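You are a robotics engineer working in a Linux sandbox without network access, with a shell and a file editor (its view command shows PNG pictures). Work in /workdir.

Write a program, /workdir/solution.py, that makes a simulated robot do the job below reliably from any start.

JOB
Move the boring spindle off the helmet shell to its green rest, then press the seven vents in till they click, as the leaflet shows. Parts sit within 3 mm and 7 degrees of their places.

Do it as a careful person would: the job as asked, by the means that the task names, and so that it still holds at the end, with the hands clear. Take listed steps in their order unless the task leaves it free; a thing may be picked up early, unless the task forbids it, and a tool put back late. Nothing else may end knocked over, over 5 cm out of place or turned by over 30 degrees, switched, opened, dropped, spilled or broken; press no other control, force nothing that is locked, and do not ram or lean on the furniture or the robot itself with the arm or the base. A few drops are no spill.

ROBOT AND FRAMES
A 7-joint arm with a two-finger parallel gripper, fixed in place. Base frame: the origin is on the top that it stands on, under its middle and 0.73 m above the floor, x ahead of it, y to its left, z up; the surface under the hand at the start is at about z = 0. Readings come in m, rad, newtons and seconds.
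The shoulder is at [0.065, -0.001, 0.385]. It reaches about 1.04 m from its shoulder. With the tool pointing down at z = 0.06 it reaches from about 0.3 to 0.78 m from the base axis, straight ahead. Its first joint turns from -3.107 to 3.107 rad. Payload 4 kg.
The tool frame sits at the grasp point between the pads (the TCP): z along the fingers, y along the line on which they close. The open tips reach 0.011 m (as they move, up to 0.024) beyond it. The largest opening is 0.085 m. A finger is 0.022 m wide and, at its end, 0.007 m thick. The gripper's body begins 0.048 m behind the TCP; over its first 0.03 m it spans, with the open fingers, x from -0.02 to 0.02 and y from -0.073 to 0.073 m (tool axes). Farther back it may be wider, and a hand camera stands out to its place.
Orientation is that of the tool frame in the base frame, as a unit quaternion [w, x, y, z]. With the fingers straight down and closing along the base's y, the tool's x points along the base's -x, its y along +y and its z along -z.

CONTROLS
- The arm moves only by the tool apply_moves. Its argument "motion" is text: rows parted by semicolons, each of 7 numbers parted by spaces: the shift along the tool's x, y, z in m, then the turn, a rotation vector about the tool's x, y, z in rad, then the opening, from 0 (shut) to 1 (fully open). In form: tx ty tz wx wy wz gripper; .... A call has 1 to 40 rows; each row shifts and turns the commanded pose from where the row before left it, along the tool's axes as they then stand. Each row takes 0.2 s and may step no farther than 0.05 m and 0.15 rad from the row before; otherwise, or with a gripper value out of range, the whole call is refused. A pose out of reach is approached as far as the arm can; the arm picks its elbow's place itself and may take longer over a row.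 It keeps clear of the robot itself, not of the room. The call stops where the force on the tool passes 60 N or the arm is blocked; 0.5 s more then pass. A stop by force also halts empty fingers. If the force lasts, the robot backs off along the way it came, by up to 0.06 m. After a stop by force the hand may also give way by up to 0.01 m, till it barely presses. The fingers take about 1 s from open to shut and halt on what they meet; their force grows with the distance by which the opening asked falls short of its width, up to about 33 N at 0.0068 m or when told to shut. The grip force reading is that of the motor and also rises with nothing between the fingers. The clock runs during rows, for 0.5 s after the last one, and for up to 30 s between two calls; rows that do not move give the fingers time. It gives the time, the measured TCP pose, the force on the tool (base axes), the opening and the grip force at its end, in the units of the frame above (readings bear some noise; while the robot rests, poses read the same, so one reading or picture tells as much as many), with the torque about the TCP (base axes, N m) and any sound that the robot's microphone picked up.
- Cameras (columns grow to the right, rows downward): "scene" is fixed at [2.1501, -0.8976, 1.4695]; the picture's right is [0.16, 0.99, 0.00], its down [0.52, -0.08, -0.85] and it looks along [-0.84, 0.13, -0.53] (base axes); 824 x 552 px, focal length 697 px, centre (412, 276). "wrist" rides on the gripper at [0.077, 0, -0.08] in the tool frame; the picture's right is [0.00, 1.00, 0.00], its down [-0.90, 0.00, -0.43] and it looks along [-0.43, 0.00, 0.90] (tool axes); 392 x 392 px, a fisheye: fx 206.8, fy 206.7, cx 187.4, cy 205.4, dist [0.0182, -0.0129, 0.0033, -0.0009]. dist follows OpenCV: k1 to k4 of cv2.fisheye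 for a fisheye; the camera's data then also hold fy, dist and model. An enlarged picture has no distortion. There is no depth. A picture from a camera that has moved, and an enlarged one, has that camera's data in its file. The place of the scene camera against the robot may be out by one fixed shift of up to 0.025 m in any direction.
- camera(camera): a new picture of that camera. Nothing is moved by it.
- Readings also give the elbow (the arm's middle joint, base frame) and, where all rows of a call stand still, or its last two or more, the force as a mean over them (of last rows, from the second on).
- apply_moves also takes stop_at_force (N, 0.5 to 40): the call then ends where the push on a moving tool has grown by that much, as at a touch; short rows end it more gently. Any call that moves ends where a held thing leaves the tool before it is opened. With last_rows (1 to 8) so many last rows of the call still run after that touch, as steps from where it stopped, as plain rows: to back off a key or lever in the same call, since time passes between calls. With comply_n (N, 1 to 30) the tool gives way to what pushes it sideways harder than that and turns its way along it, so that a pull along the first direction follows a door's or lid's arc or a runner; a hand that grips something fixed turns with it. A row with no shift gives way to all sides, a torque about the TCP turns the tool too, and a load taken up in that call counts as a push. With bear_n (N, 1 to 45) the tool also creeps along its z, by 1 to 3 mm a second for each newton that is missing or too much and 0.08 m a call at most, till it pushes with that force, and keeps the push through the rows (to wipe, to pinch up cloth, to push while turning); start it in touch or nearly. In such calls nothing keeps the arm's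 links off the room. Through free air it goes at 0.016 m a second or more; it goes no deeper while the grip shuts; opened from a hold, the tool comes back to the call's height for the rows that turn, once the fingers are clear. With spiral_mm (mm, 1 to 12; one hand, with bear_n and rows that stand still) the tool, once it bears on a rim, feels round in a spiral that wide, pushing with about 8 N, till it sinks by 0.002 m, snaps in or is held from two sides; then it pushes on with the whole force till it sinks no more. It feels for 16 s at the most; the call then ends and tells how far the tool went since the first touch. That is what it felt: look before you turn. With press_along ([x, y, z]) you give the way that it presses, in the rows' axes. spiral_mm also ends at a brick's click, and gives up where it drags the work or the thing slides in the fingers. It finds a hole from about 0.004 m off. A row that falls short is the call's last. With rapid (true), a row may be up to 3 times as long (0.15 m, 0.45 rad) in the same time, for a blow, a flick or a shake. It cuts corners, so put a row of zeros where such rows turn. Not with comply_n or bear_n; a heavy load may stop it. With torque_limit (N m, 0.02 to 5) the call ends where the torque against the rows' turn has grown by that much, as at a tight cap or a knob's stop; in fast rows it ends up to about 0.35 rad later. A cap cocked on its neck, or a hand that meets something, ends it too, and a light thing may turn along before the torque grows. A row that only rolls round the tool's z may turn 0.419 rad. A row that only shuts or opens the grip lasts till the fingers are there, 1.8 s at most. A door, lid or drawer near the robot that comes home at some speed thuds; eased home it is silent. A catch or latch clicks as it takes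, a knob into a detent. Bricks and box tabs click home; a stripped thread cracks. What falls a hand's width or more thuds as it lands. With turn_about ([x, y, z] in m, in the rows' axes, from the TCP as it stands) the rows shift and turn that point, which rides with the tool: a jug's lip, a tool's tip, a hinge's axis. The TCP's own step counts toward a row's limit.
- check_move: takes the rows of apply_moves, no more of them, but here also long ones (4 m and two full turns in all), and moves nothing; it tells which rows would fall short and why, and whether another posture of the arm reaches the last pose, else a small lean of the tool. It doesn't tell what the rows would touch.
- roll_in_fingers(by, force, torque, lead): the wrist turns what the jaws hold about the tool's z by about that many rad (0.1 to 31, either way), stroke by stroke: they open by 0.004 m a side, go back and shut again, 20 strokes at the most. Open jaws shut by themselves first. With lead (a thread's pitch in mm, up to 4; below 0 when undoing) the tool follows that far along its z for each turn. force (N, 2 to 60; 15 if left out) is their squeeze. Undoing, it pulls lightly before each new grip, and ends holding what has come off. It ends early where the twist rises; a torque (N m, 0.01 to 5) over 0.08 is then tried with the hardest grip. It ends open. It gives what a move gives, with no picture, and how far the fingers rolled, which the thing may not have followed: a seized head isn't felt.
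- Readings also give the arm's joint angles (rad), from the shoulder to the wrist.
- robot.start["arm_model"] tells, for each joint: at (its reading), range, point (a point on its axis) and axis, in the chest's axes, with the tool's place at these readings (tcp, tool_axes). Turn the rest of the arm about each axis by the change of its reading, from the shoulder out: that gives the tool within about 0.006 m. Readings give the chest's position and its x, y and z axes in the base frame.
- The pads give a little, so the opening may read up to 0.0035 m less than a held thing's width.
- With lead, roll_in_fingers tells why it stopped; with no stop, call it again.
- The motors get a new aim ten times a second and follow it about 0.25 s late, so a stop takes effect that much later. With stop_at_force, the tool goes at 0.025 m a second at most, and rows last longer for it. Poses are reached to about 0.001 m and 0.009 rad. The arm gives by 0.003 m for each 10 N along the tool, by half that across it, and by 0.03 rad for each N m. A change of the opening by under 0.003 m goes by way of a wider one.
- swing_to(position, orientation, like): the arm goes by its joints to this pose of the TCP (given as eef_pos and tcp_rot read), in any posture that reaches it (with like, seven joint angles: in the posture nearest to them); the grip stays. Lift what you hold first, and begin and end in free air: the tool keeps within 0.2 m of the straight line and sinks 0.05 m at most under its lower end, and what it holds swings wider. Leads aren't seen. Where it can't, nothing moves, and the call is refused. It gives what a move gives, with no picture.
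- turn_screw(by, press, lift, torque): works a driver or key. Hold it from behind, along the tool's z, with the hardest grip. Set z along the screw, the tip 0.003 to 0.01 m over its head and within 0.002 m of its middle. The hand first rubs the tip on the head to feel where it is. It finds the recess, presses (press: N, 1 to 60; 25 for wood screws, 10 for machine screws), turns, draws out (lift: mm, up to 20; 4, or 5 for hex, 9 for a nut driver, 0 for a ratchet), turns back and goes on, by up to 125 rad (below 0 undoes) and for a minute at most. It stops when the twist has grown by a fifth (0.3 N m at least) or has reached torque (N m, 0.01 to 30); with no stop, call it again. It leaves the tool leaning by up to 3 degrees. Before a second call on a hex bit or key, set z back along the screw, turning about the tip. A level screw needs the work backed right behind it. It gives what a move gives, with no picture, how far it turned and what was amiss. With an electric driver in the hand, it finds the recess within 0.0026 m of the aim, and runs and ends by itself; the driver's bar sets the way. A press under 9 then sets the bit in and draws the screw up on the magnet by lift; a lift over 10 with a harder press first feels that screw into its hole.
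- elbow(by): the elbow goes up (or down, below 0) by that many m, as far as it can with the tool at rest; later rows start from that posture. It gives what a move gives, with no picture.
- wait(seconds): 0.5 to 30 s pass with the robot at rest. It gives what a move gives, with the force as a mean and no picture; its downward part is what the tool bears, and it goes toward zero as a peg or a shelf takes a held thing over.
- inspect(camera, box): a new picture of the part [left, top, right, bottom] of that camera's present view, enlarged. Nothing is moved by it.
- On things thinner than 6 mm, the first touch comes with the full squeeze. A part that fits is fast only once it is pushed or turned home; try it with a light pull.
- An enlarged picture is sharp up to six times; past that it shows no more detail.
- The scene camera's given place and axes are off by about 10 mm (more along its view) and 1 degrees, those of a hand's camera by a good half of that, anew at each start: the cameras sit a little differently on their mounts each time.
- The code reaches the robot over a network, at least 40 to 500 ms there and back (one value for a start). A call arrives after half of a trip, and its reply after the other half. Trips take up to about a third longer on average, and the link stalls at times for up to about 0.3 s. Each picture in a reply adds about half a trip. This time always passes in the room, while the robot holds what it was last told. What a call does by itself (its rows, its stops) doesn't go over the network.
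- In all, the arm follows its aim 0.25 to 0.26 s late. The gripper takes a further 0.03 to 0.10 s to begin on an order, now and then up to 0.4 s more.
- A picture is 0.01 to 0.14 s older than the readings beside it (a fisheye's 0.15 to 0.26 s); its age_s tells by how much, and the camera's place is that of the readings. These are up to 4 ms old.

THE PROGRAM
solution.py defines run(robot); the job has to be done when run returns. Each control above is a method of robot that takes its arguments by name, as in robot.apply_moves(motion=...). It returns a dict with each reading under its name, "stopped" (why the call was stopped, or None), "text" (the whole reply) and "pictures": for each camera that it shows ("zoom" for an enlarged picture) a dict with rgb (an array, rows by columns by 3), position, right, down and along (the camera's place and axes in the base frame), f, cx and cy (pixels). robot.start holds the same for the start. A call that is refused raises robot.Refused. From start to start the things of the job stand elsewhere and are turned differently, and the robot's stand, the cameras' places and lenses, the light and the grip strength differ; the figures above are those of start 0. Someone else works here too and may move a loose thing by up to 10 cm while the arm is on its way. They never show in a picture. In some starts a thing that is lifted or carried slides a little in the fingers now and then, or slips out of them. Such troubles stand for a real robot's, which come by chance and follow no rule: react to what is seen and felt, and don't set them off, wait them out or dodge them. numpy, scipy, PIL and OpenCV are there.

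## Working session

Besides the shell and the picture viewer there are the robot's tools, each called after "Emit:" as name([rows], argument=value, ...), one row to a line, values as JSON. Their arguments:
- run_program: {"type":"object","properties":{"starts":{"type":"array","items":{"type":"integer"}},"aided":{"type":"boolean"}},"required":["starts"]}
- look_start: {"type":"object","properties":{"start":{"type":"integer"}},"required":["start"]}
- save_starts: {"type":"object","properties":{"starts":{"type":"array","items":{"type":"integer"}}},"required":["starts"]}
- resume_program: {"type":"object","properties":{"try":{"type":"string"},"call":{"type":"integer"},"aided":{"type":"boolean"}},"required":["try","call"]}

Start 0 reads:
time_s: 0.0
eef_pos: [0.0904, 0.3651, 0.4739]
tcp_rot: [0.0, 0.0, 1.0, 0.0]
contact_force: [0.0, 0.0, -0.7]
ft_torque: [-0.02, 0.01, 0.03]
gripper_width: 0.0851
grip_force: 0.1
joint angles: [1.463, 0.126, -0.024, 1.504, 0.003, 1.51, 1.655]
elbow: [0.0715, 0.0545, 0.8035]
chest position: [-0.0, 0.0, 0.3848]
chest axes: [[1.0, 0.0, 0.0], [0.0, 1.0, 0.0], [0.0, 0.0, 1.0]]
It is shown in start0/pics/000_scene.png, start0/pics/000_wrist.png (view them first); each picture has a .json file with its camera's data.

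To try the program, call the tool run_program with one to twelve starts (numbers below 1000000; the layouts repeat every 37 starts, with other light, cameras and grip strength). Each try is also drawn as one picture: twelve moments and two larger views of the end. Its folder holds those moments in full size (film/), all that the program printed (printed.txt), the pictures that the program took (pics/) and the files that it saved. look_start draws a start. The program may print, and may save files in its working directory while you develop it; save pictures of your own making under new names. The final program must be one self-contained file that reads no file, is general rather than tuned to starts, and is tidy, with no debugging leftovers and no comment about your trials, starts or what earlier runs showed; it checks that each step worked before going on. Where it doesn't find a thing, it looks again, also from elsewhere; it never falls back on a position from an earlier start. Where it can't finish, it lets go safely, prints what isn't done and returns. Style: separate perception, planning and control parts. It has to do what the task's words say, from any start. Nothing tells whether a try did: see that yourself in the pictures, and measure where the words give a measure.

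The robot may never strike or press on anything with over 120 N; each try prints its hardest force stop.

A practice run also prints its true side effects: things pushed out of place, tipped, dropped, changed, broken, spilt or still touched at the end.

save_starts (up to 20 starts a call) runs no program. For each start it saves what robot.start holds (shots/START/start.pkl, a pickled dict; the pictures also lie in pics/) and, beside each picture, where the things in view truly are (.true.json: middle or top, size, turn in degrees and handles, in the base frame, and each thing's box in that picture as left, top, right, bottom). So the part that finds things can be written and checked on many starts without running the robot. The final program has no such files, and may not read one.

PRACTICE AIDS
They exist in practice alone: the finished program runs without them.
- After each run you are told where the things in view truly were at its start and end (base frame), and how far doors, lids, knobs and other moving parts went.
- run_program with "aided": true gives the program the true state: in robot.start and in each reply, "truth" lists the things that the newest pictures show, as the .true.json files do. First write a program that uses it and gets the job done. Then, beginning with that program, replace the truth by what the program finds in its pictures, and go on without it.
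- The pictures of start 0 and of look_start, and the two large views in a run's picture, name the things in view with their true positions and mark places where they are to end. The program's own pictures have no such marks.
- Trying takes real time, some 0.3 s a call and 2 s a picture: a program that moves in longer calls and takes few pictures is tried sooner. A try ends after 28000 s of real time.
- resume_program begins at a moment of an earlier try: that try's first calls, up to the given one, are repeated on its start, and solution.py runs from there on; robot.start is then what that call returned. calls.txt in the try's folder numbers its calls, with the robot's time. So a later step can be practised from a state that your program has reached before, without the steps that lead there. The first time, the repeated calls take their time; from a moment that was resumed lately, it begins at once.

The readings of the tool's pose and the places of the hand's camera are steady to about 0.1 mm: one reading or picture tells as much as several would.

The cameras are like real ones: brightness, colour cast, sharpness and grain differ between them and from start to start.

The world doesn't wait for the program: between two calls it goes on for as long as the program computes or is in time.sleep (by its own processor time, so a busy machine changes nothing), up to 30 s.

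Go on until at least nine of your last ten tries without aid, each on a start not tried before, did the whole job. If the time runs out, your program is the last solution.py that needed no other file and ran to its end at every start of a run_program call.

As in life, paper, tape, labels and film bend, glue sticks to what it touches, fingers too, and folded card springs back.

```bash
cd /workdir; ls -laR . | head -60; cat start0/pics/*.json
```

```text
.:
total 16
drwxr-xr-x  4 agent agent 4096 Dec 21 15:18 .
drwxr-xr-x 22 root  root  4096 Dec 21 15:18 ..
drwxr-xr-x  2 agent agent 4096 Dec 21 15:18 pics
drwxr-xr-x  3 agent agent 4096 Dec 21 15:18 start0

./pics:
total 8
drwxr-xr-x 2 agent agent 4096 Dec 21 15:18 .
drwxr-xr-x 4 agent agent 4096 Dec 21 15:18 ..

./start0:
total 12
drwxr-xr-x 3 agent agent 4096 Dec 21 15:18 .
drwxr-xr-x 4 agent agent 4096 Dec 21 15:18 ..
drwxr-xr-x 2 agent agent 4096 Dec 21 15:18 pics

./start0/pics:
total 772
drwxr-xr-x 2 agent agent   4096 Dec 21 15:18 .
drwxr-xr-x 3 agent agent   4096 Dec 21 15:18 ..
-rw-r--r-- 1 agent agent    197 Jan  1  1970 000_scene.json
-rw-r--r-- 1 agent agent 543960 Jan  1  1970 000_scene.png
-rw-r--r-- 1 agent agent    272 Jan  1  1970 000_wrist.json
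-rw-r--r-- 1 agent agent 229344 Jan  1  1970 000_wrist.png
{"position": [2.1501, -0.8976, 1.4695], "right": [0.1563, 0.9877, 0.0], "down": [0.5245, -0.083, -0.8473], "along": [-0.8369, 0.1324, -0.5311], "f": 696.8, "cx": 412.0, "cy": 276.0, "age_s": 0.104}{"position": [0.0136, 0.3647, 0.5538], "right": [-0.0004, 1.0, 0.0007], "down": [0.9027, 0.0001, 0.4302], "along": [0.4302, 0.0008, -0.9027], "f": 206.8, "cx": 187.4, "cy": 205.4, "fy": 206.7, "dist": [0.0182, -0.0129, 0.0033, -0.0009], "model": "fisheye", "age_s": 0.176}
```

View /workdir/start0/pics/000_scene.png

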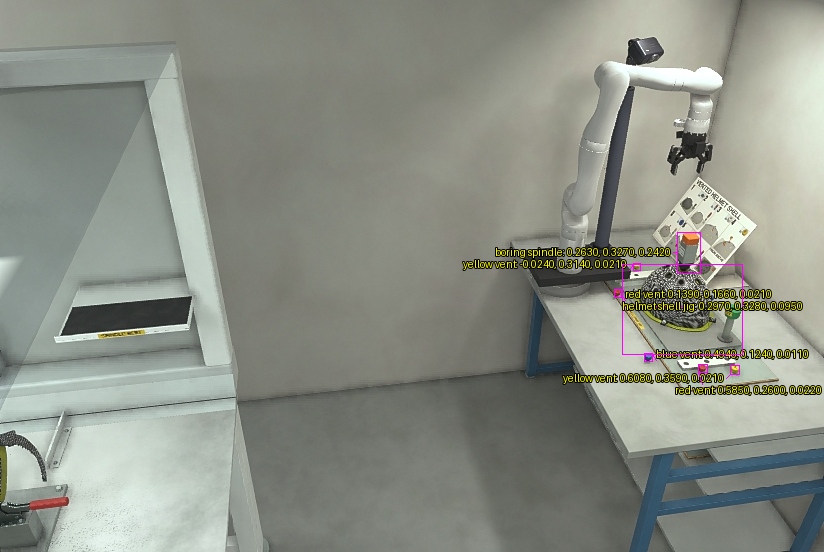

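View /workdir/start0/pics/000_wrist.png

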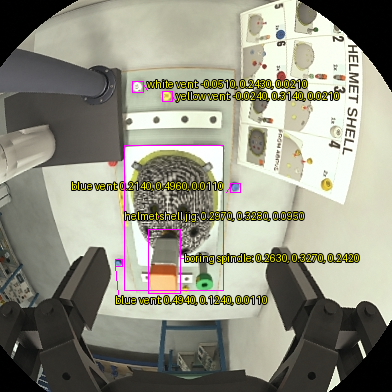

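Emit:
save_starts(starts=[0,1,2,3,4,5,6,7,8,9,10,11,12,13,14,15,16,17,18,19])

```text
shots/0: start.pkl, pics/000_scene.true.json, pics/000_wrist.true.json
shots/1: start.pkl, pics/000_scene.true.json, pics/000_wrist.true.json
shots/2: start.pkl, pics/000_scene.true.json, pics/000_wrist.true.json
shots/3: start.pkl, pics/000_scene.true.json, pics/000_wrist.true.json
shots/4: start.pkl, pics/000_scene.true.json, pics/000_wrist.true.json
shots/5: start.pkl, pics/000_scene.true.json, pics/000_wrist.true.json
shots/6: start.pkl, pics/000_scene.true.json, pics/000_wrist.true.json
shots/7: start.pkl, pics/000_scene.true.json, pics/000_wrist.true.json
shots/8: start.pkl, pics/000_scene.true.json, pics/000_wrist.true.json
shots/9: start.pkl, pics/000_scene.true.json, pics/000_wrist.true.json
shots/10: start.pkl, pics/000_scene.true.json, pics/000_wrist.true.json
shots/11: start.pkl, pics/000_scene.true.json, pics/000_wrist.true.json
shots/12: start.pkl, pics/000_scene.true.json, pics/000_wrist.true.json
shots/13: start.pkl, pics/000_scene.true.json, pics/000_wrist.true.json
shots/14: start.pkl, pics/000_scene.true.json, pics/000_wrist.true.json
shots/15: start.pkl, pics/000_scene.true.json, pics/000_wrist.true.json
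shots/16: start.pkl, pics/000_scene.true.json, pics/000_wrist.true.json
shots/17: start.pkl, pics/000_scene.true.json, pics/000_wrist.true.json
shots/18: start.pkl, pics/000_scene.true.json, pics/000_wrist.true.json
shots/19: start.pkl, pics/000_scene.true.json, pics/000_wrist.true.json
```

Emit:
look_start(start=1)

```text
time_s: 0.0
eef_pos: [0.3803, -0.3149, 0.4551]
tcp_rot: [0.0, 0.0, 1.0, 0.0]
contact_force: [-0.3, -0.2, 0.4]
ft_torque: [0.01, 0.03, 0.03]
gripper_width: 0.0853
grip_force: 0.0
joint angles: [-0.552, 0.33, 0.339, 1.312, -0.106, 1.517, -2.264]
elbow: [0.1759, -0.0776, 0.7834]
chest position: [0.0001, -0.0001, 0.3847]
chest axes: [[1.0, 0.0, 0.0], [0.0, 1.0, 0.0], [0.0, 0.0, 1.0]]
pictures: runs/002_start1/pics/000_scene.png, runs/002_start1/pics/000_wrist.png
```

```bash
cd /workdir; ls -R shots/0 runs; cat shots/0/pics/*.true.json; python3 -c "
import pickle
d=pickle.load(open('shots/0/start.pkl','rb'))
for k,v in d.items():
    if k=='pictures':
        for c,p in v.items(): print(c,{a:(b if a!='rgb' else b.shape) for a,b in p.items()})
    else: print(k,v)
"; nproc; free -g; python3 -V; pip list 2>/dev/null
```

```text
runs:
002_start1

runs/002_start1:
pics

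runs/002_start1/pics:
000_scene.json
000_scene.png
000_wrist.json
000_wrist.png

shots/0:
pics
start.pkl

shots/0/pics:
000_scene.json
000_scene.png
000_scene.true.json
000_wrist.json
000_wrist.png
000_wrist.true.json
{"time_s": 0.0, "things": [{"name": "boring spindle", "centre": [0.263, 0.327, 0.242], "size": [0.044, 0.044, 0.154], "yaw": 0.0, "tilt": 0, "foot_top_z": [0.165, 0.319], "box": [677, 232, 700, 273]}, {"name": "red vent", "centre": [0.139, 0.166, 0.021], "size": [0.024, 0.024, 0.022], "yaw": 98.0, "tilt": 0, "foot_top_z": [0.01, 0.032], "box": [614, 289, 621, 297]}, {"name": "blue vent", "centre": [0.494, 0.124, 0.011], "size": [0.024, 0.024, 0.022], "yaw": -45.0, "tilt": 0, "foot_top_z": [0.0, 0.022], "box": [644, 353, 652, 361]}, {"name": "yellow vent", "centre": [-0.024, 0.314, 0.021], "size": [0.024, 0.024, 0.022], "yaw": 48.0, "tilt": 0, "foot_top_z": [0.01, 0.032], "box": [633, 263, 640, 270]}, {"name": "yellow vent", "centre": [0.608, 0.359, 0.021], "size": [0.024, 0.024, 0.022], "yaw": -16.0, "tilt": 0, "foot_top_z": [0.01, 0.032], "box": [730, 365, 739, 374]}, {"name": "blue vent", "centre": [0.214, 0.496, 0.011], "size": [0.024, 0.024, 0.022], "yaw": -14.0, "tilt": 0, "foot_top_z": [0.0, 0.022]}, {"name": "red vent", "centre": [0.585, 0.26, 0.022], "size": [0.024, 0.024, 0.022], "yaw": -93.0, "tilt": 12, "foot_top_z": [0.009, 0.035], "box": [698, 364, 707, 372]}, {"name": "white vent", "centre": [-0.051, 0.243, 0.021], "size": [0.024, 0.024, 0.022], "yaw": -94.0, "tilt": 0, "foot_top_z": [0.01, 0.032]}, {"name": "helmet shell jig", "centre": [0.297, 0.328, 0.095], "size": [0.395, 0.26, 0.171], "yaw": 0.0, "tilt": 0, "foot_top_z": [0.01, 0.181], "box": [622, 264, 742, 354]}]}{"time_s": 0.0, "things": [{"name": "boring spindle", "centre": [0.263, 0.327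, 0.242], "size": [0.044, 0.044, 0.154], "yaw": 0.0, "tilt": 0, "foot_top_z": [0.165, 0.319], "box": [148, 229, 180, 293]}, {"name": "red vent", "centre": [0.139, 0.166, 0.021], "size": [0.024, 0.024, 0.022], "yaw": 98.0, "tilt": 0, "foot_top_z": [0.01, 0.032]}, {"name": "blue vent", "centre": [0.494, 0.124, 0.011], "size": [0.024, 0.024, 0.022], "yaw": -45.0, "tilt": 0, "foot_top_z": [0.0, 0.022], "box": [115, 259, 122, 266]}, {"name": "yellow vent", "centre": [-0.024, 0.314, 0.021], "size": [0.024, 0.024, 0.022], "yaw": 48.0, "tilt": 0, "foot_top_z": [0.01, 0.032], "box": [162, 91, 172, 101]}, {"name": "yellow vent", "centre": [0.608, 0.359, 0.021], "size": [0.024, 0.024, 0.022], "yaw": -16.0, "tilt": 0, "foot_top_z": [0.01, 0.032]}, {"name": "blue vent", "centre": [0.214, 0.496, 0.011], "size": [0.024, 0.024, 0.022], "yaw": -14.0, "tilt": 0, "foot_top_z": [0.0, 0.022], "box": [230, 183, 240, 192]}, {"name": "red vent", "centre": [0.585, 0.26, 0.022], "size": [0.024, 0.024, 0.022], "yaw": -93.0, "tilt": 12, "foot_top_z": [0.009, 0.035]}, {"name": "white vent", "centre": [-0.051, 0.243, 0.021], "size": [0.024, 0.024, 0.022], "yaw": -94.0, "tilt": 0, "foot_top_z": [0.01, 0.032], "box": [132, 81, 143, 92]}, {"name": "helmet shell jig", "centre": [0.297, 0.328, 0.095], "size": [0.395, 0.26, 0.171], "yaw": 0.0, "tilt": 0, "foot_top_z": [0.01, 0.181], "box": [124, 145, 223, 290]}]}stopped None
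text time_s: 0.0
eef_pos: [0.0904, 0.3651, 0.4739]
tcp_rot: [0.0, 0.0, 1.0, 0.0]
contact_force: [0.0, 0.0, -0.7]
ft_torque: [-0.02, 0.01, 0.03]
gripper_width: 0.0851
grip_force: 0.1
joint angles: [1.463, 0.126, -0.024, 1.504, 0.003, 1.51, 1.655]
elbow: [0.0715, 0.0545, 0.8035]
chest position: [-0.0, 0.0, 0.3848]
chest axes: [[1.0, 0.0, 0.0], [0.0, 1.0, 0.0], [0.0, 0.0, 1.0]]
time_s 0.0
eef_pos [0.0904, 0.3651, 0.4739]
tcp_rot [0.0, 0.0, 1.0, 0.0]
contact_force [0.0, 0.0, -0.7]
ft_torque [-0.02, 0.01, 0.03]
gripper_width 0.0851
grip_force 0.1
joint angles [1.463, 0.126, -0.024, 1.504, 0.003, 1.51, 1.655]
elbow [0.0715, 0.0545, 0.8035]
chest position [-0.0, 0.0, 0.3848]
chest axes [[1.0, 0.0, 0.0], [0.0, 1.0, 0.0], [0.0, 0.0, 1.0]]
scene {'position': array([ 2.1501, -0.8976,  1.4695]), 'right': array([0.1563, 0.9877, 0.    ]), 'down': array([ 0.5245, -0.083 , -0.8473]), 'along': array([-0.8369,  0.1324, -0.5311]), 'f': 696.8, 'cx': 412.0, 'cy': 276.0, 'age_s': 0.104, 'rgb': (552, 824, 3)}
wrist {'position': array([0.0136, 0.3647, 0.5538]), 'right': array([-4.e-04,  1.e+00,  7.e-04]), 'down': array([9.027e-01, 1.000e-04, 4.302e-01]), 'along': array([ 4.302e-01,  8.000e-04, -9.027e-01]), 'f': 206.8, 'cx': 187.4, 'cy': 205.4, 'fy': 206.7, 'dist': array([ 0.0182, -0.0129,  0.0033, -0.0009]), 'model': 'fisheye', 'age_s': 0.176, 'rgb': (392, 392, 3)}
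arm_model {'at': [1.46189, 0.12566, -0.02531, 1.50535, 0.00314, 1.51006, 1.65492], 'range': [[-3.05433, 3.05433], [-2.19911, 2.19911], [-3.05433, 3.05433], [0.03491, 2.53073], [-3.05433, 3.05433], [-2.04204, 2.04204], [-3.05433, 3.05433]], 'point': [[0.06, 0.0, -0.1283], [0.0653, -0.0006, 0.0], [0.0745, 0.0249, 0.2088], [0.0711, 0.0517, 0.4175], [0.0821, 0.2596, 0.405], [0.0907, 0.3649, 0.3986], [0.0906, 0.365, 0.2312]], 'axis': [[0.0, 0.0, 1.0], [-0.9941, 0.1087, 0.0], [-0.0136, -0.1246, -0.9921], [-0.9965, 0.0837, 0.0032], [-0.0834, -0.9947, 0.0602], [-0.9965, 0.0835, 0.0001], [0.0001, -0.0006, 1.0]], 'slides': [False, False, False, False, False, False, False], 'tcp': [0.0905, 0.3651, 0.0891], 'tool_axes': [[-1.0, -0.0005, 0.0001], [-0.0005, 1.0, 0.0006], [-0.0001, 0.0006, -1.0]]}
2
               total        used        free      shared  buff/cache   available
Mem:               3           0           3           0           0           3
Swap:              0           0           0
Python 3.13.15
```

View /workdir/runs/002_start1/pics/000_scene.png

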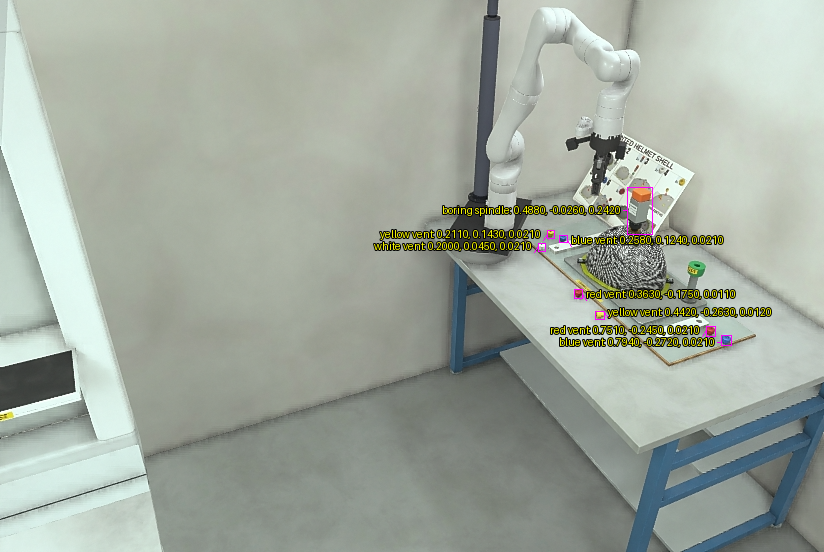

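View /workdir/runs/002_start1/pics/000_wrist.png

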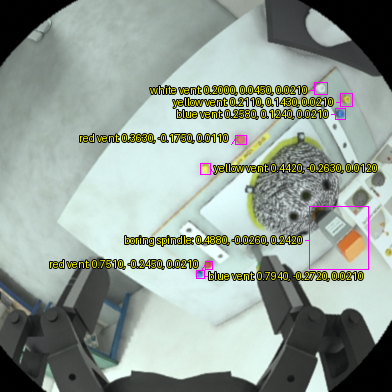

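Emit:
save_starts(starts=[20,21,22,23,24,25,26,27,28,29,30,31,32,33,34,35,36])

```text
shots/20: start.pkl, pics/000_scene.true.json, pics/000_wrist.true.json
shots/21: start.pkl, pics/000_scene.true.json, pics/000_wrist.true.json
shots/22: start.pkl, pics/000_scene.true.json, pics/000_wrist.true.json
shots/23: start.pkl, pics/000_scene.true.json, pics/000_wrist.true.json
shots/24: start.pkl, pics/000_scene.true.json, pics/000_wrist.true.json
shots/25: start.pkl, pics/000_scene.true.json, pics/000_wrist.true.json
shots/26: start.pkl, pics/000_scene.true.json, pics/000_wrist.true.json
shots/27: start.pkl, pics/000_scene.true.json, pics/000_wrist.true.json
shots/28: start.pkl, pics/000_scene.true.json, pics/000_wrist.true.json
shots/29: start.pkl, pics/000_scene.true.json, pics/000_wrist.true.json
shots/30: start.pkl, pics/000_scene.true.json, pics/000_wrist.true.json
shots/31: start.pkl, pics/000_scene.true.json, pics/000_wrist.true.json
shots/32: start.pkl, pics/000_scene.true.json, pics/000_wrist.true.json
shots/33: start.pkl, pics/000_scene.true.json, pics/000_wrist.true.json
shots/34: start.pkl, pics/000_scene.true.json, pics/000_wrist.true.json
shots/35: start.pkl, pics/000_scene.true.json, pics/000_wrist.true.json
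shots/36: start.pkl, pics/000_scene.true.json, pics/000_wrist.true.json
```

```bash
cd /workdir; mkdir -p tools view; cat > tools/summ.py <<'E'
import pickle, json, numpy as np, glob
from PIL import Image
for s in range(37):
    try: d=pickle.load(open(f'shots/{s}/start.pkl','rb'))
    except: continue
    t=json.load(open(f'shots/{s}/pics/000_scene.true.json'))['things']
    t2=json.load(open(f'shots/{s}/pics/000_wrist.true.json'))['things']
    jig=[x for x in t if 'jig' in x['name']][0]
    a=np.radians(jig['yaw']); R=np.array([[np.cos(a),np.sin(a)],[-np.sin(a),np.cos(a)]])
    print(s,'eef',d['eef_pos'],d['tcp_rot'],'jig',jig['centre'],jig['size'],jig['yaw'], 'cam',d['pictures']['scene']['position'],d['pictures']['scene']['f'])
    o=''
    for x in t:
        if x is jig: continue
        p=R@(np.array(x['centre'][:2])-jig['centre'][:2])
        o+=f" {x['name'][:3]}({p[0]:.3f},{p[1]:.3f},{x['centre'][2]:.3f},t{x['tilt']})"
    print('   ',o)
E
python3 tools/summ.py
```

```text
0 eef [0.0904, 0.3651, 0.4739] [0.0, 0.0, 1.0, 0.0] jig [0.297, 0.328, 0.095] [0.395, 0.26, 0.171] 0.0 cam [ 2.1501 -0.8976  1.4695] 696.8
     bor(-0.034,-0.001,0.242,t0) red(-0.158,-0.162,0.021,t0) blu(0.197,-0.204,0.011,t0) yel(-0.321,-0.014,0.021,t0) yel(0.311,0.031,0.021,t0) blu(-0.083,0.168,0.011,t0) red(0.288,-0.068,0.022,t12) whi(-0.348,-0.085,0.021,t0)Traceback (most recent call last):
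  File "/workdir/tools/summ.py", line 8, in <module>
    jig=[x for x in t if 'jig' in x['name']][0]
        ~~~~~~~~~~~~~~~~~~~~~~~~~~~~~~~~~~~~^^^
IndexError: list index out of range
```

```bash
cd /workdir; cat shots/1/pics/000_scene.true.json; echo; cat shots/2/pics/000_scene.true.json; echo;  cat > tools/summ.py <<'E'
import pickle, json, numpy as np, glob
from PIL import Image
for s in range(37):
    d=pickle.load(open(f'shots/{s}/start.pkl','rb'))
    t=json.load(open(f'shots/{s}/pics/000_scene.true.json'))['things']
    t2=json.load(open(f'shots/{s}/pics/000_wrist.true.json'))['things']
    jig=[x for x in t+t2 if 'jig' in x['name']]
    sp=[x for x in t+t2 if 'spindle' in x['name']][0]
    a=np.radians(sp['yaw']); R=np.array([[np.cos(a),np.sin(a)],[-np.sin(a),np.cos(a)]])
    print(s,'eef',d['eef_pos'],'sp',sp['centre'],sp['yaw'],sp['tilt'],'jig',(jig[0]['centre'],jig[0]['size'],jig[0]['yaw']) if jig else None, 'cam',d['pictures']['scene']['position'].round(2),d['pictures']['scene']['f'])
    o=''
    for x in t:
        if 'vent' not in x['name']: continue
        p=x['centre']
        o+=f" {x['name'][:1]}({p[0]:.2f},{p[1]:.2f},{x['centre'][2]:.3f},t{x['tilt']})"
    print('   ',o)
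E
python3 tools/summ.py
```

```text
{"time_s": 0.0, "things": [{"name": "boring spindle", "centre": [0.488, -0.026, 0.242], "size": [0.044, 0.044, 0.154], "yaw": -45.0, "tilt": 0, "foot_top_z": [0.165, 0.319], "box": [627, 187, 652, 234]}, {"name": "red vent", "centre": [0.363, -0.175, 0.011], "size": [0.024, 0.024, 0.022], "yaw": -39.0, "tilt": 0, "foot_top_z": [0.0, 0.022], "box": [574, 289, 582, 298]}, {"name": "blue vent", "centre": [0.794, -0.272, 0.021], "size": [0.024, 0.024, 0.022], "yaw": -15.0, "tilt": 0, "foot_top_z": [0.01, 0.032], "box": [721, 335, 731, 345]}, {"name": "yellow vent", "centre": [0.211, 0.143, 0.021], "size": [0.024, 0.024, 0.022], "yaw": -61.0, "tilt": 0, "foot_top_z": [0.01, 0.032], "box": [547, 230, 554, 238]}, {"name": "yellow vent", "centre": [0.442, -0.263, 0.012], "size": [0.024, 0.024, 0.022], "yaw": -69.0, "tilt": 90, "foot_top_z": [-0.002, 0.026], "box": [595, 311, 604, 319]}, {"name": "blue vent", "centre": [0.258, 0.124, 0.021], "size": [0.024, 0.024, 0.022], "yaw": 90.0, "tilt": 0, "foot_top_z": [0.01, 0.032], "box": [559, 235, 567, 242]}, {"name": "red vent", "centre": [0.751, -0.245, 0.021], "size": [0.024, 0.024, 0.022], "yaw": 26.0, "tilt": 0, "foot_top_z": [0.01, 0.032], "box": [706, 326, 715, 336]}, {"name": "white vent", "centre": [0.2, 0.045, 0.021], "size": [0.024, 0.024, 0.022], "yaw": -168.0, "tilt": 0, "foot_top_z": [0.01, 0.032], "box": [538, 243, 545, 251]}]}
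{"time_s": 0.0, "things": [{"name": "boring spindle", "centre": [0.363, 0.327, 0.242], "size": [0.044, 0.044, 0.154], "yaw": 0.0, "tilt": 0, "foot_top_z": [0.165, 0.319], "box": [572, 120, 596, 162]}, {"name": "red vent", "centre": [0.183, 0.146, 0.011], "size": [0.024, 0.024, 0.022], "yaw": -15.0, "tilt": 0, "foot_top_z": [0.0, 0.022], "box": [495, 187, 502, 194]}, {"name": "blue vent", "centre": [0.734, 0.216, 0.021], "size": [0.024, 0.024, 0.022], "yaw": 133.0, "tilt": 0, "foot_top_z": [0.01, 0.032], "box": [627, 264, 636, 272]}, {"name": "yellow vent", "centre": [0.068, 0.395, 0.021], "size": [0.024, 0.024, 0.022], "yaw": 80.0, "tilt": 0, "foot_top_z": [0.01, 0.032], "box": [522, 145, 529, 152]}, {"name": "yellow vent", "centre": [0.465, 0.145, 0.011], "size": [0.024, 0.024, 0.022], "yaw": 169.0, "tilt": 0, "foot_top_z": [0.0, 0.022], "box": [551, 229, 558, 237]}, {"name": "blue vent", "centre": [0.085, 0.311, 0.022], "size": [0.024, 0.024, 0.022], "yaw": -93.0, "tilt": 90, "foot_top_z": [0.008, 0.036]}, {"name": "red vent", "centre": [0.721, 0.292, 0.021], "size": [0.024, 0.024, 0.022], "yaw": -128.0, "tilt": 0, "foot_top_z": [0.01, 0.032], "box": [639, 251, 648, 259]}, {"name": "white vent", "centre": [0.307, 0.142, 0.011], "size": [0.024, 0.024, 0.022], "yaw": 120.0, "tilt": 0, "foot_top_z": [0.0, 0.022], "box": [518, 205, 525, 213]}]}
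0 eef [0.0904, 0.3651, 0.4739] sp [0.263, 0.327, 0.242] 0.0 0 jig ([0.297, 0.328, 0.095], [0.395, 0.26, 0.171], 0.0) cam [ 2.15 -0.9   1.47] 696.8
     r(0.14,0.17,0.021,t0) b(0.49,0.12,0.011,t0) y(-0.02,0.31,0.021,t0) y(0.61,0.36,0.021,t0) b(0.21,0.50,0.011,t0) r(0.58,0.26,0.022,t12) w(-0.05,0.24,0.021,t0)
1 eef [0.3803, -0.3149, 0.4551] sp [0.488, -0.026, 0.242] -45.0 0 jig None cam [ 0.52 -2.08  1.29] 721.3
     r(0.36,-0.17,0.011,t0) b(0.79,-0.27,0.021,t0) y(0.21,0.14,0.021,t0) y(0.44,-0.26,0.012,t90) b(0.26,0.12,0.021,t0) r(0.75,-0.24,0.021,t0) w(0.20,0.04,0.021,t0)
2 eef [0.4533, -0.0774, 0.4687] sp [0.363, 0.327, 0.242] 0.0 0 jig None cam [ 1.27 -1.07  1.39] 565.1
     r(0.18,0.15,0.011,t0) b(0.73,0.22,0.021,t0) y(0.07,0.40,0.021,t0) y(0.47,0.14,0.011,t0) b(0.09,0.31,0.022,t90) r(0.72,0.29,0.021,t0) w(0.31,0.14,0.011,t0)
3 eef [0.4839, 0.2471, 0.4463] sp [0.264, 0.327, 0.242] 0.0 0 jig ([0.298, 0.328, 0.095], [0.395, 0.26, 0.171], 0.0) cam [ 1.59 -0.76  1.55] 544.9
     r(0.24,0.13,0.012,t90) b(0.45,0.09,0.011,t180) y(0.24,0.53,0.011,t0) y(0.54,0.46,0.021,t0) b(0.07,0.32,0.021,t0) r(0.56,0.12,0.011,t180) w(-0.02,0.47,0.021,t0)
4 eef [0.2079, 0.3661, 0.4625] sp [0.363, 0.327, 0.242] 0.0 0 jig ([0.397, 0.328, 0.095], [0.395, 0.26, 0.171], 0.0) cam [ 1.26 -0.73  1.5 ] 461.8
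     r(0.17,0.29,0.022,t10) b(0.70,0.24,0.021,t0) y(0.09,0.34,0.021,t0) y(0.69,0.10,0.011,t180) b(0.18,0.17,0.021,t0) r(0.71,0.33,0.021,t0) w(0.16,0.12,0.011,t0)
5 eef [0.3245, -0.3575, 0.4249] sp [0.453, 0.01, 0.242] -45.0 0 jig None cam [ 0.75 -1.48  1.1 ] 461.5
     r(0.28,-0.04,0.021,t0) b(0.56,-0.36,0.011,t0) y(0.58,0.16,0.012,t90) y(0.62,-0.29,0.021,t0) b(0.15,0.16,0.021,t0) r(0.36,-0.12,0.021,t0) w(0.18,0.08,0.022,t12)
6 eef [0.2456, -0.3654, 0.4928] sp [0.453, 0.01, 0.242] -45.0 0 jig None cam [ 0.75 -1.49  1.1 ] 437.4
     r(0.30,0.25,0.022,t90) b(0.53,-0.40,0.011,t180) y(0.34,0.31,0.021,t0) y(0.67,0.03,0.011,t0) b(0.16,0.09,0.021,t0) r(0.73,-0.23,0.021,t0) w(0.57,0.13,0.011,t0)
7 eef [0.362, 0.1025, 0.4927] sp [0.364, 0.327, 0.242] 0.0 0 jig None cam [ 1.41 -0.47  1.37] 451.9
     r(0.05,0.41,0.021,t0) b(0.69,0.14,0.011,t0) y(0.04,0.45,0.021,t0) y(0.70,0.26,0.021,t0) b(0.33,0.50,0.011,t0) r(0.61,0.12,0.012,t90) w(0.32,0.14,0.011,t0)
8 eef [0.4334, 0.154, 0.4921] sp [0.453, 0.01, 0.242] -45.0 0 jig None cam [ 0.63 -1.52  1.2 ] 433.2
     r(0.18,0.08,0.021,t0) b(0.76,-0.18,0.021,t0) y(0.25,0.24,0.021,t0) y(0.69,-0.30,0.021,t0) b(0.41,0.23,0.021,t0) r(0.39,-0.22,0.011,t0) w(0.31,0.26,0.021,t0)
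9 eef [0.4416, -0.128, 0.4987] sp [0.453, 0.01, 0.242] -45.0 0 jig None cam [ 0.66 -1.84  1.39] 601.3
     r(0.16,0.14,0.021,t0) b(0.37,-0.19,0.011,t0) y(0.18,0.07,0.021,t0) y(0.55,-0.34,0.011,t0) r(0.60,-0.33,0.021,t0) w(0.28,0.24,0.021,t0)
10 eef [0.3174, -0.2022, 0.5252] sp [0.488, -0.026, 0.242] -45.0 0 jig None cam [ 0.26 -1.86  1.01] 427.3
     r(0.20,0.03,0.021,t0) b(0.67,-0.22,0.022,t12) y(0.27,0.18,0.021,t0) y(0.74,-0.29,0.021,t0) b(0.64,0.15,0.011,t180) r(0.47,-0.29,0.011,t0) w(0.33,-0.09,0.021,t0)
11 eef [0.3183, -0.2721, 0.5086] sp [0.488, -0.026, 0.242] -45.0 0 jig None cam [ 0.73 -1.32  1.35] 442.5
     r(0.32,-0.15,0.011,t0) b(0.71,-0.26,0.022,t12) y(0.37,0.27,0.021,t0) y(0.63,-0.38,0.021,t0) b(0.22,0.10,0.021,t0) r(0.80,-0.17,0.021,t0) w(0.28,0.15,0.021,t0)
12 eef [0.4711, -0.0111, 0.4218] sp [0.414, 0.277, 0.242] 0.0 0 jig None cam [ 2.33 -0.83  1.42] 675.2
     r(0.16,0.08,0.012,t90) b(0.54,0.07,0.011,t0) y(0.20,0.09,0.011,t0) y(0.46,0.07,0.011,t180) r(0.69,0.39,0.021,t0) w(0.37,0.10,0.011,t0)
13 eef [0.46, -0.0053, 0.4322] sp [0.414, 0.277, 0.242] 0.0 0 jig None cam [ 1.55 -0.65  1.29] 437.4
     r(0.42,0.10,0.011,t0) b(0.70,0.39,0.021,t0) y(0.12,0.26,0.021,t0) y(0.77,0.22,0.021,t0) b(0.22,0.35,0.021,t0) r(0.67,0.18,0.022,t11) w(0.46,0.12,0.021,t0)
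14 eef [0.0856, 0.3662, 0.5249] sp [0.277, 0.487, 0.242] -90.0 0 jig None cam [-1.36 -0.47  1.18] 758.3
     r(0.09,0.67,0.011,t0) b(0.11,0.30,0.021,t0) y(0.39,0.79,0.021,t0) y(0.36,0.12,0.021,t0) b(0.31,0.68,0.021,t0) r(0.39,0.23,0.021,t0) w(0.30,0.81,0.021,t0)
15 eef [0.455, 0.0838, 0.4251] sp [0.453, 0.01, 0.242] -45.0 0 jig ([0.478, -0.014, 0.095], [0.395, 0.26, 0.171], -45.0) cam [ 0.53 -1.24  1.48] 458.7
     r(0.28,-0.09,0.011,t0) b(0.60,-0.32,0.021,t0) y(0.19,-0.01,0.011,t0) y(0.49,-0.29,0.011,t0) b(0.38,0.19,0.022,t90) r(0.72,-0.26,0.021,t0) w(0.18,0.20,0.021,t0) s(0.46,-0.01,0.011,t0)
16 eef [0.367, 0.0827, 0.4848] sp [0.364, 0.327, 0.242] 0.0 0 jig None cam [ 1.29 -0.32  1.44] 446.7
     r(0.22,0.15,0.011,t0) b(0.54,0.54,0.011,t180) y(0.40,0.49,0.011,t61) y(0.74,0.26,0.021,t0) b(0.10,0.41,0.021,t0) r(0.43,0.14,0.011,t0) w(0.08,0.33,0.021,t0)
17 eef [0.4932, 0.2122, 0.4426] sp [0.453, 0.01, 0.242] -45.0 0 jig ([0.478, -0.014, 0.095], [0.395, 0.26, 0.171], -45.0) cam [ 0.72 -1.46  1.15] 427.5
     r(0.23,0.25,0.021,t0) b(0.72,-0.20,0.021,t0) y(0.53,0.19,0.011,t0) y(0.76,-0.14,0.021,t0) b(0.24,0.19,0.021,t0) r(0.71,-0.12,0.021,t0) w(0.28,0.28,0.021,t0) s(0.41,0.44,0.133,t0)
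18 eef [0.3738, -0.0447, 0.4621] sp [0.488, -0.026, 0.242] -45.0 0 jig ([0.513, -0.049, 0.095], [0.395, 0.26, 0.171], -45.0) cam [ 0.84 -1.78  1.36] 542.1
     r(0.30,-0.12,0.011,t0) b(0.47,-0.32,0.011,t180) y(0.57,0.17,0.011,t0) y(0.75,-0.31,0.021,t0) b(0.37,-0.19,0.011,t0) r(0.78,-0.17,0.021,t0) w(0.20,-0.01,0.011,t0)
19 eef [0.2986, 0.3498, 0.4652] sp [0.097, 0.488, 0.242] 45.0 0 jig None cam [1.56 0.23 1.5 ] 479.3
     r(-0.06,0.24,0.021,t0) b(0.39,0.69,0.021,t0) y(-0.13,0.43,0.022,t11) y(0.32,0.45,0.011,t0) b(-0.11,0.26,0.021,t0) r(0.42,0.54,0.011,t0) w(-0.20,0.35,0.021,t0)
20 eef [0.4193, 0.1891, 0.5233] sp [0.264, 0.327, 0.242] 0.0 0 jig None cam [ 1.29 -0.73  1.37] 442.9
     r(0.16,0.13,0.011,t0) b(0.40,0.13,0.011,t0) y(0.24,0.50,0.011,t0) y(0.37,0.50,0.011,t0) b(-0.04,0.26,0.021,t0) r(0.52,0.23,0.021,t0) w(0.07,0.39,0.022,t10)
21 eef [0.4402, 0.0259, 0.4908] sp [0.413, 0.327, 0.242] 0.0 0 jig None cam [ 1.73 -0.57  1.02] 442.7
     r(0.43,0.17,0.021,t0) b(0.50,0.17,0.021,t0) y(0.28,0.17,0.021,t0) y(0.64,0.17,0.021,t0) b(0.15,0.24,0.021,t0) r(0.75,0.35,0.021,t0) w(0.36,0.10,0.011,t180)
22 eef [0.1838, 0.3813, 0.4778] sp [0.413, 0.327, 0.242] 0.0 0 jig None cam [ 1.77 -1.08  1.43] 731.5
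     r(0.26,0.12,0.011,t0) b(0.59,0.13,0.011,t0) y(0.33,0.13,0.012,t90) y(0.44,0.50,0.011,t0) b(0.14,0.34,0.022,t90) r(0.78,0.40,0.021,t0) w(0.43,0.12,0.011,t0)
23 eef [0.4028, -0.2213, 0.426] sp [0.417, 0.045, 0.242] -45.0 0 jig ([0.442, 0.022, 0.095], [0.395, 0.26, 0.171], -45.0) cam [ 0.06 -1.67  1.24] 605.4
     r(0.21,-0.06,0.011,t180) b(0.30,-0.11,0.012,t90) y(0.62,0.09,0.011,t0) y(0.65,-0.21,0.021,t0) b(0.54,0.22,0.011,t180) r(0.69,-0.18,0.021,t0) w(0.26,0.30,0.021,t0)
24 eef [0.4546, -0.07, 0.4261] sp [0.453, 0.01, 0.242] -45.0 0 jig ([0.478, -0.014, 0.095], [0.395, 0.26, 0.171], -45.0) cam [ 0.8  -1.44  1.11] 426.7
     r(0.15,0.06,0.012,t90) b(0.76,-0.12,0.021,t0) y(0.23,-0.02,0.011,t0) y(0.63,-0.31,0.021,t0) b(0.24,0.26,0.021,t0) r(0.53,-0.29,0.021,t0) w(0.20,0.15,0.021,t0) s(0.46,-0.01,0.011,t0)
25 eef [0.2923, -0.3428, 0.4872] sp [0.488, -0.026, 0.242] -45.0 0 jig None cam [ 0.41 -1.82  1.08] 437.4
     r(0.28,0.16,0.021,t0) b(0.77,-0.23,0.021,t0) y(0.35,0.24,0.021,t0) y(0.50,-0.32,0.011,t0) b(0.27,-0.07,0.011,t0) r(0.72,-0.34,0.021,t0) w(0.41,0.17,0.022,t11)
26 eef [0.4473, 0.1551, 0.498] sp [0.413, 0.277, 0.242] 0.0 0 jig None cam [ 1.98 -1.01  1.2 ] 571.4
     r(0.15,0.24,0.021,t0) b(0.47,0.08,0.011,t0) y(0.18,0.38,0.024,t0) y(0.78,0.26,0.021,t0) b(0.12,0.40,0.021,t0) r(0.57,0.10,0.011,t0) w(0.13,0.18,0.021,t0)
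27 eef [0.4571, 0.0511, 0.4808] sp [0.453, 0.01, 0.242] -45.0 0 jig ([0.478, -0.014, 0.095], [0.395, 0.26, 0.171], -45.0) cam [ 0.23 -1.55  1.41] 448.8
     r(0.20,0.13,0.021,t0) b(0.42,-0.29,0.011,t180) y(0.15,0.17,0.021,t0) y(0.53,-0.35,0.012,t90) b(0.33,0.17,0.022,t10) r(0.74,-0.08,0.021,t0) w(0.27,0.26,0.021,t0)
28 eef [0.3638, 0.2799, 0.5256] sp [0.264, 0.327, 0.242] 0.0 0 jig None cam [ 1.34 -0.57  1.36] 440.1
     r(-0.00,0.23,0.021,t0) b(0.64,0.40,0.021,t0) y(0.01,0.46,0.021,t0) y(0.59,0.24,0.021,t0) b(-0.01,0.40,0.022,t90) r(0.34,0.14,0.011,t0) w(-0.01,0.31,0.021,t0)
29 eef [0.2413, 0.2886, 0.5022] sp [0.363, 0.327, 0.242] 0.0 0 jig None cam [ 1.94 -0.87  1.19] 538.5
     r(0.10,0.36,0.021,t0) b(0.40,0.12,0.011,t0) y(0.05,0.46,0.021,t0) y(0.68,0.15,0.011,t0) b(0.40,0.51,0.012,t90) r(0.72,0.41,0.021,t0) w(0.06,0.29,0.021,t0)
30 eef [0.139, 0.3497, 0.4578] sp [0.364, 0.327, 0.242] 0.0 0 jig None cam [ 1.43 -0.5   1.37] 439.5
     r(0.16,0.12,0.011,t0) b(0.38,0.15,0.011,t0) y(0.20,0.14,0.011,t0) y(0.65,0.47,0.021,t0) b(0.07,0.35,0.021,t0) r(0.50,0.14,0.011,t0) w(0.04,0.25,0.021,t0)
31 eef [0.4457, 0.1132, 0.4768] sp [0.327, 0.237, 0.242] -90.0 0 jig ([0.328, 0.203, 0.095], [0.395, 0.26, 0.171], -90.0) cam [0.08 0.64 0.69] 322.5
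     r(0.46,0.50,0.021,t0) b(0.50,0.17,0.011,t0) y(0.34,0.53,0.021,t0) y(0.43,-0.10,0.021,t0) b(0.12,0.41,0.011,t0) r(0.35,-0.15,0.021,t0) w(0.46,0.56,0.021,t0)
32 eef [0.4468, 0.0043, 0.4372] sp [0.488, -0.026, 0.242] -45.0 0 jig ([0.513, -0.049, 0.095], [0.395, 0.26, 0.171], -45.0) cam [ 0.77 -1.56  1.09] 443.1
     r(0.39,-0.19,0.011,t0) b(0.74,-0.18,0.021,t0) y(0.23,0.14,0.021,t0) y(0.61,-0.36,0.021,t0) b(0.20,-0.03,0.011,t0) r(0.47,-0.28,0.011,t0) w(0.29,-0.07,0.011,t4) s(0.50,-0.04,0.011,t0)
33 eef [0.2029, 0.4127, 0.4248] sp [0.364, 0.327, 0.242] 0.0 0 jig ([0.398, 0.328, 0.095], [0.395, 0.26, 0.171], 0.0) cam [ 1.27 -0.51  1.51] 460.6
     r(0.41,0.13,0.011,t180) b(0.68,0.19,0.021,t0) y(0.04,0.39,0.021,t0) y(0.65,0.41,0.021,t0) b(0.09,0.34,0.021,t0) r(0.76,0.30,0.021,t0) w(0.10,0.27,0.021,t0) s(0.04,0.59,0.133,t0)
34 eef [0.3222, -0.3279, 0.4478] sp [0.488, -0.026, 0.242] -45.0 0 jig None cam [ 0.7  -1.49  1.23] 466.2
     r(0.26,-0.07,0.011,t0) b(0.70,-0.30,0.021,t0) y(0.24,0.10,0.021,t0) y(0.50,-0.32,0.011,t0) b(0.22,-0.05,0.011,t0) r(0.58,-0.32,0.021,t0) w(0.27,0.15,0.021,t0)
35 eef [0.1828, -0.3287, 0.5281] sp [0.488, -0.026, 0.242] -45.0 0 jig None cam [ 0.64 -1.61  1.17] 460.9
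     r(0.29,0.17,0.021,t0) b(0.68,-0.30,0.021,t0) y(0.40,0.16,0.021,t0) y(0.47,-0.27,0.011,t61) b(0.20,0.09,0.021,t0) r(0.65,-0.35,0.021,t0) w(0.25,0.11,0.022,t12)
36 eef [0.3698, 0.0687, 0.4868] sp [0.417, 0.045, 0.242] -45.0 0 jig ([0.442, 0.022, 0.095], [0.395, 0.26, 0.171], -45.0) cam [ 0.1  -1.48  1.42] 521.1
     r(0.34,-0.11,0.021,t0) b(0.64,0.13,0.011,t180) y(0.53,0.19,0.011,t0) y(0.37,-0.17,0.011,t0) b(0.22,0.30,0.021,t0) r(0.70,-0.21,0.021,t0) w(0.36,0.26,0.022,t11)
```

```bash
cd /workdir; cat shots/*/pics/*.true.json | grep -o '"name": "[^"]*"' | sort | uniq -c; python3 - <<'E'
import json
for s in (15,17,33):
    for c in ('scene','wrist'):
        for x in json.load(open(f'shots/{s}/pics/000_{c}.true.json'))['things']:
            if x['name'].split()[0] not in ('red','blue','yellow','white','boring'): print(s,c,x)
from PIL import Image
W=Image.new('RGB',(392*5,392*4))
for i in range(20):
    W.paste(Image.open(f'shots/{i}/pics/000_wrist.png'),(392*(i%5),392*(i//5)))
W.save('view/w0.png')
E
```

```text
    144 "name": "blue vent"
     74 "name": "boring spindle"
     26 "name": "helmet shell jig"
    148 "name": "red vent"
      6 "name": "shell vent kit board"
      4 "name": "shell vent leaflet"
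     74 "name": "white vent"
    148 "name": "yellow vent"
15 scene {'name': 'helmet shell jig', 'centre': [0.478, -0.014, 0.095], 'size': [0.395, 0.26, 0.171], 'yaw': -45.0, 'tilt': 0, 'foot_top_z': [0.01, 0.181], 'box': [621, 264, 728, 369]}
15 scene {'name': 'shell vent kit board', 'centre': [0.462, -0.005, 0.011], 'size': [0.76, 0.32, 0.022], 'yaw': -45.0, 'tilt': 0, 'foot_top_z': [0.0, 0.022], 'box': [606, 228, 734, 419]}
15 wrist {'name': 'helmet shell jig', 'centre': [0.478, -0.014, 0.095], 'size': [0.395, 0.26, 0.171], 'yaw': -45.0, 'tilt': 0, 'foot_top_z': [0.01, 0.181], 'box': [70, 60, 245, 255]}
15 wrist {'name': 'shell vent kit board', 'centre': [0.462, -0.005, 0.011], 'size': [0.76, 0.32, 0.022], 'yaw': -45.0, 'tilt': 0, 'foot_top_z': [0.0, 0.022], 'box': [43, 10, 315, 261]}
17 scene {'name': 'helmet shell jig', 'centre': [0.478, -0.014, 0.095], 'size': [0.395, 0.26, 0.171], 'yaw': -45.0, 'tilt': 0, 'foot_top_z': [0.01, 0.181], 'box': [590, 252, 705, 340]}
17 scene {'name': 'shell vent leaflet', 'centre': [0.406, 0.44, 0.133], 'size': [0.42, 0.193, 0.265], 'yaw': -45.0, 'tilt': 0, 'foot_top_z': [0.0, 0.265], 'box': [628, 169, 734, 275]}
17 wrist {'name': 'helmet shell jig', 'centre': [0.478, -0.014, 0.095], 'size': [0.395, 0.26, 0.171], 'yaw': -45.0, 'tilt': 0, 'foot_top_z': [0.01, 0.181], 'box': [42, 44, 189, 235]}
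17 wrist {'name': 'shell vent leaflet', 'centre': [0.406, 0.44, 0.133], 'size': [0.42, 0.193, 0.265], 'yaw': -45.0, 'tilt': 0, 'foot_top_z': [0.0, 0.265], 'box': [192, 17, 423, 236]}
33 scene {'name': 'helmet shell jig', 'centre': [0.398, 0.328, 0.095], 'size': [0.395, 0.26, 0.171], 'yaw': 0.0, 'tilt': 0, 'foot_top_z': [0.01, 0.181], 'box': [604, 250, 709, 352]}
33 scene {'name': 'shell vent leaflet', 'centre': [0.04, 0.595, 0.133], 'size': [0.42, 0.193, 0.265], 'yaw': 0.0, 'tilt': 0, 'foot_top_z': [0.0, 0.265], 'box': [658, 147, 767, 273]}
33 wrist {'name': 'helmet shell jig', 'centre': [0.398, 0.328, 0.095], 'size': [0.395, 0.26, 0.171], 'yaw': 0.0, 'tilt': 0, 'foot_top_z': [0.01, 0.181], 'box': [100, 144, 206, 301]}
33 wrist {'name': 'shell vent leaflet', 'centre': [0.04, 0.595, 0.133], 'size': [0.42, 0.193, 0.265], 'yaw': 0.0, 'tilt': 0, 'foot_top_z': [0.0, 0.265], 'box': [207, -30, 413, 216]}
```

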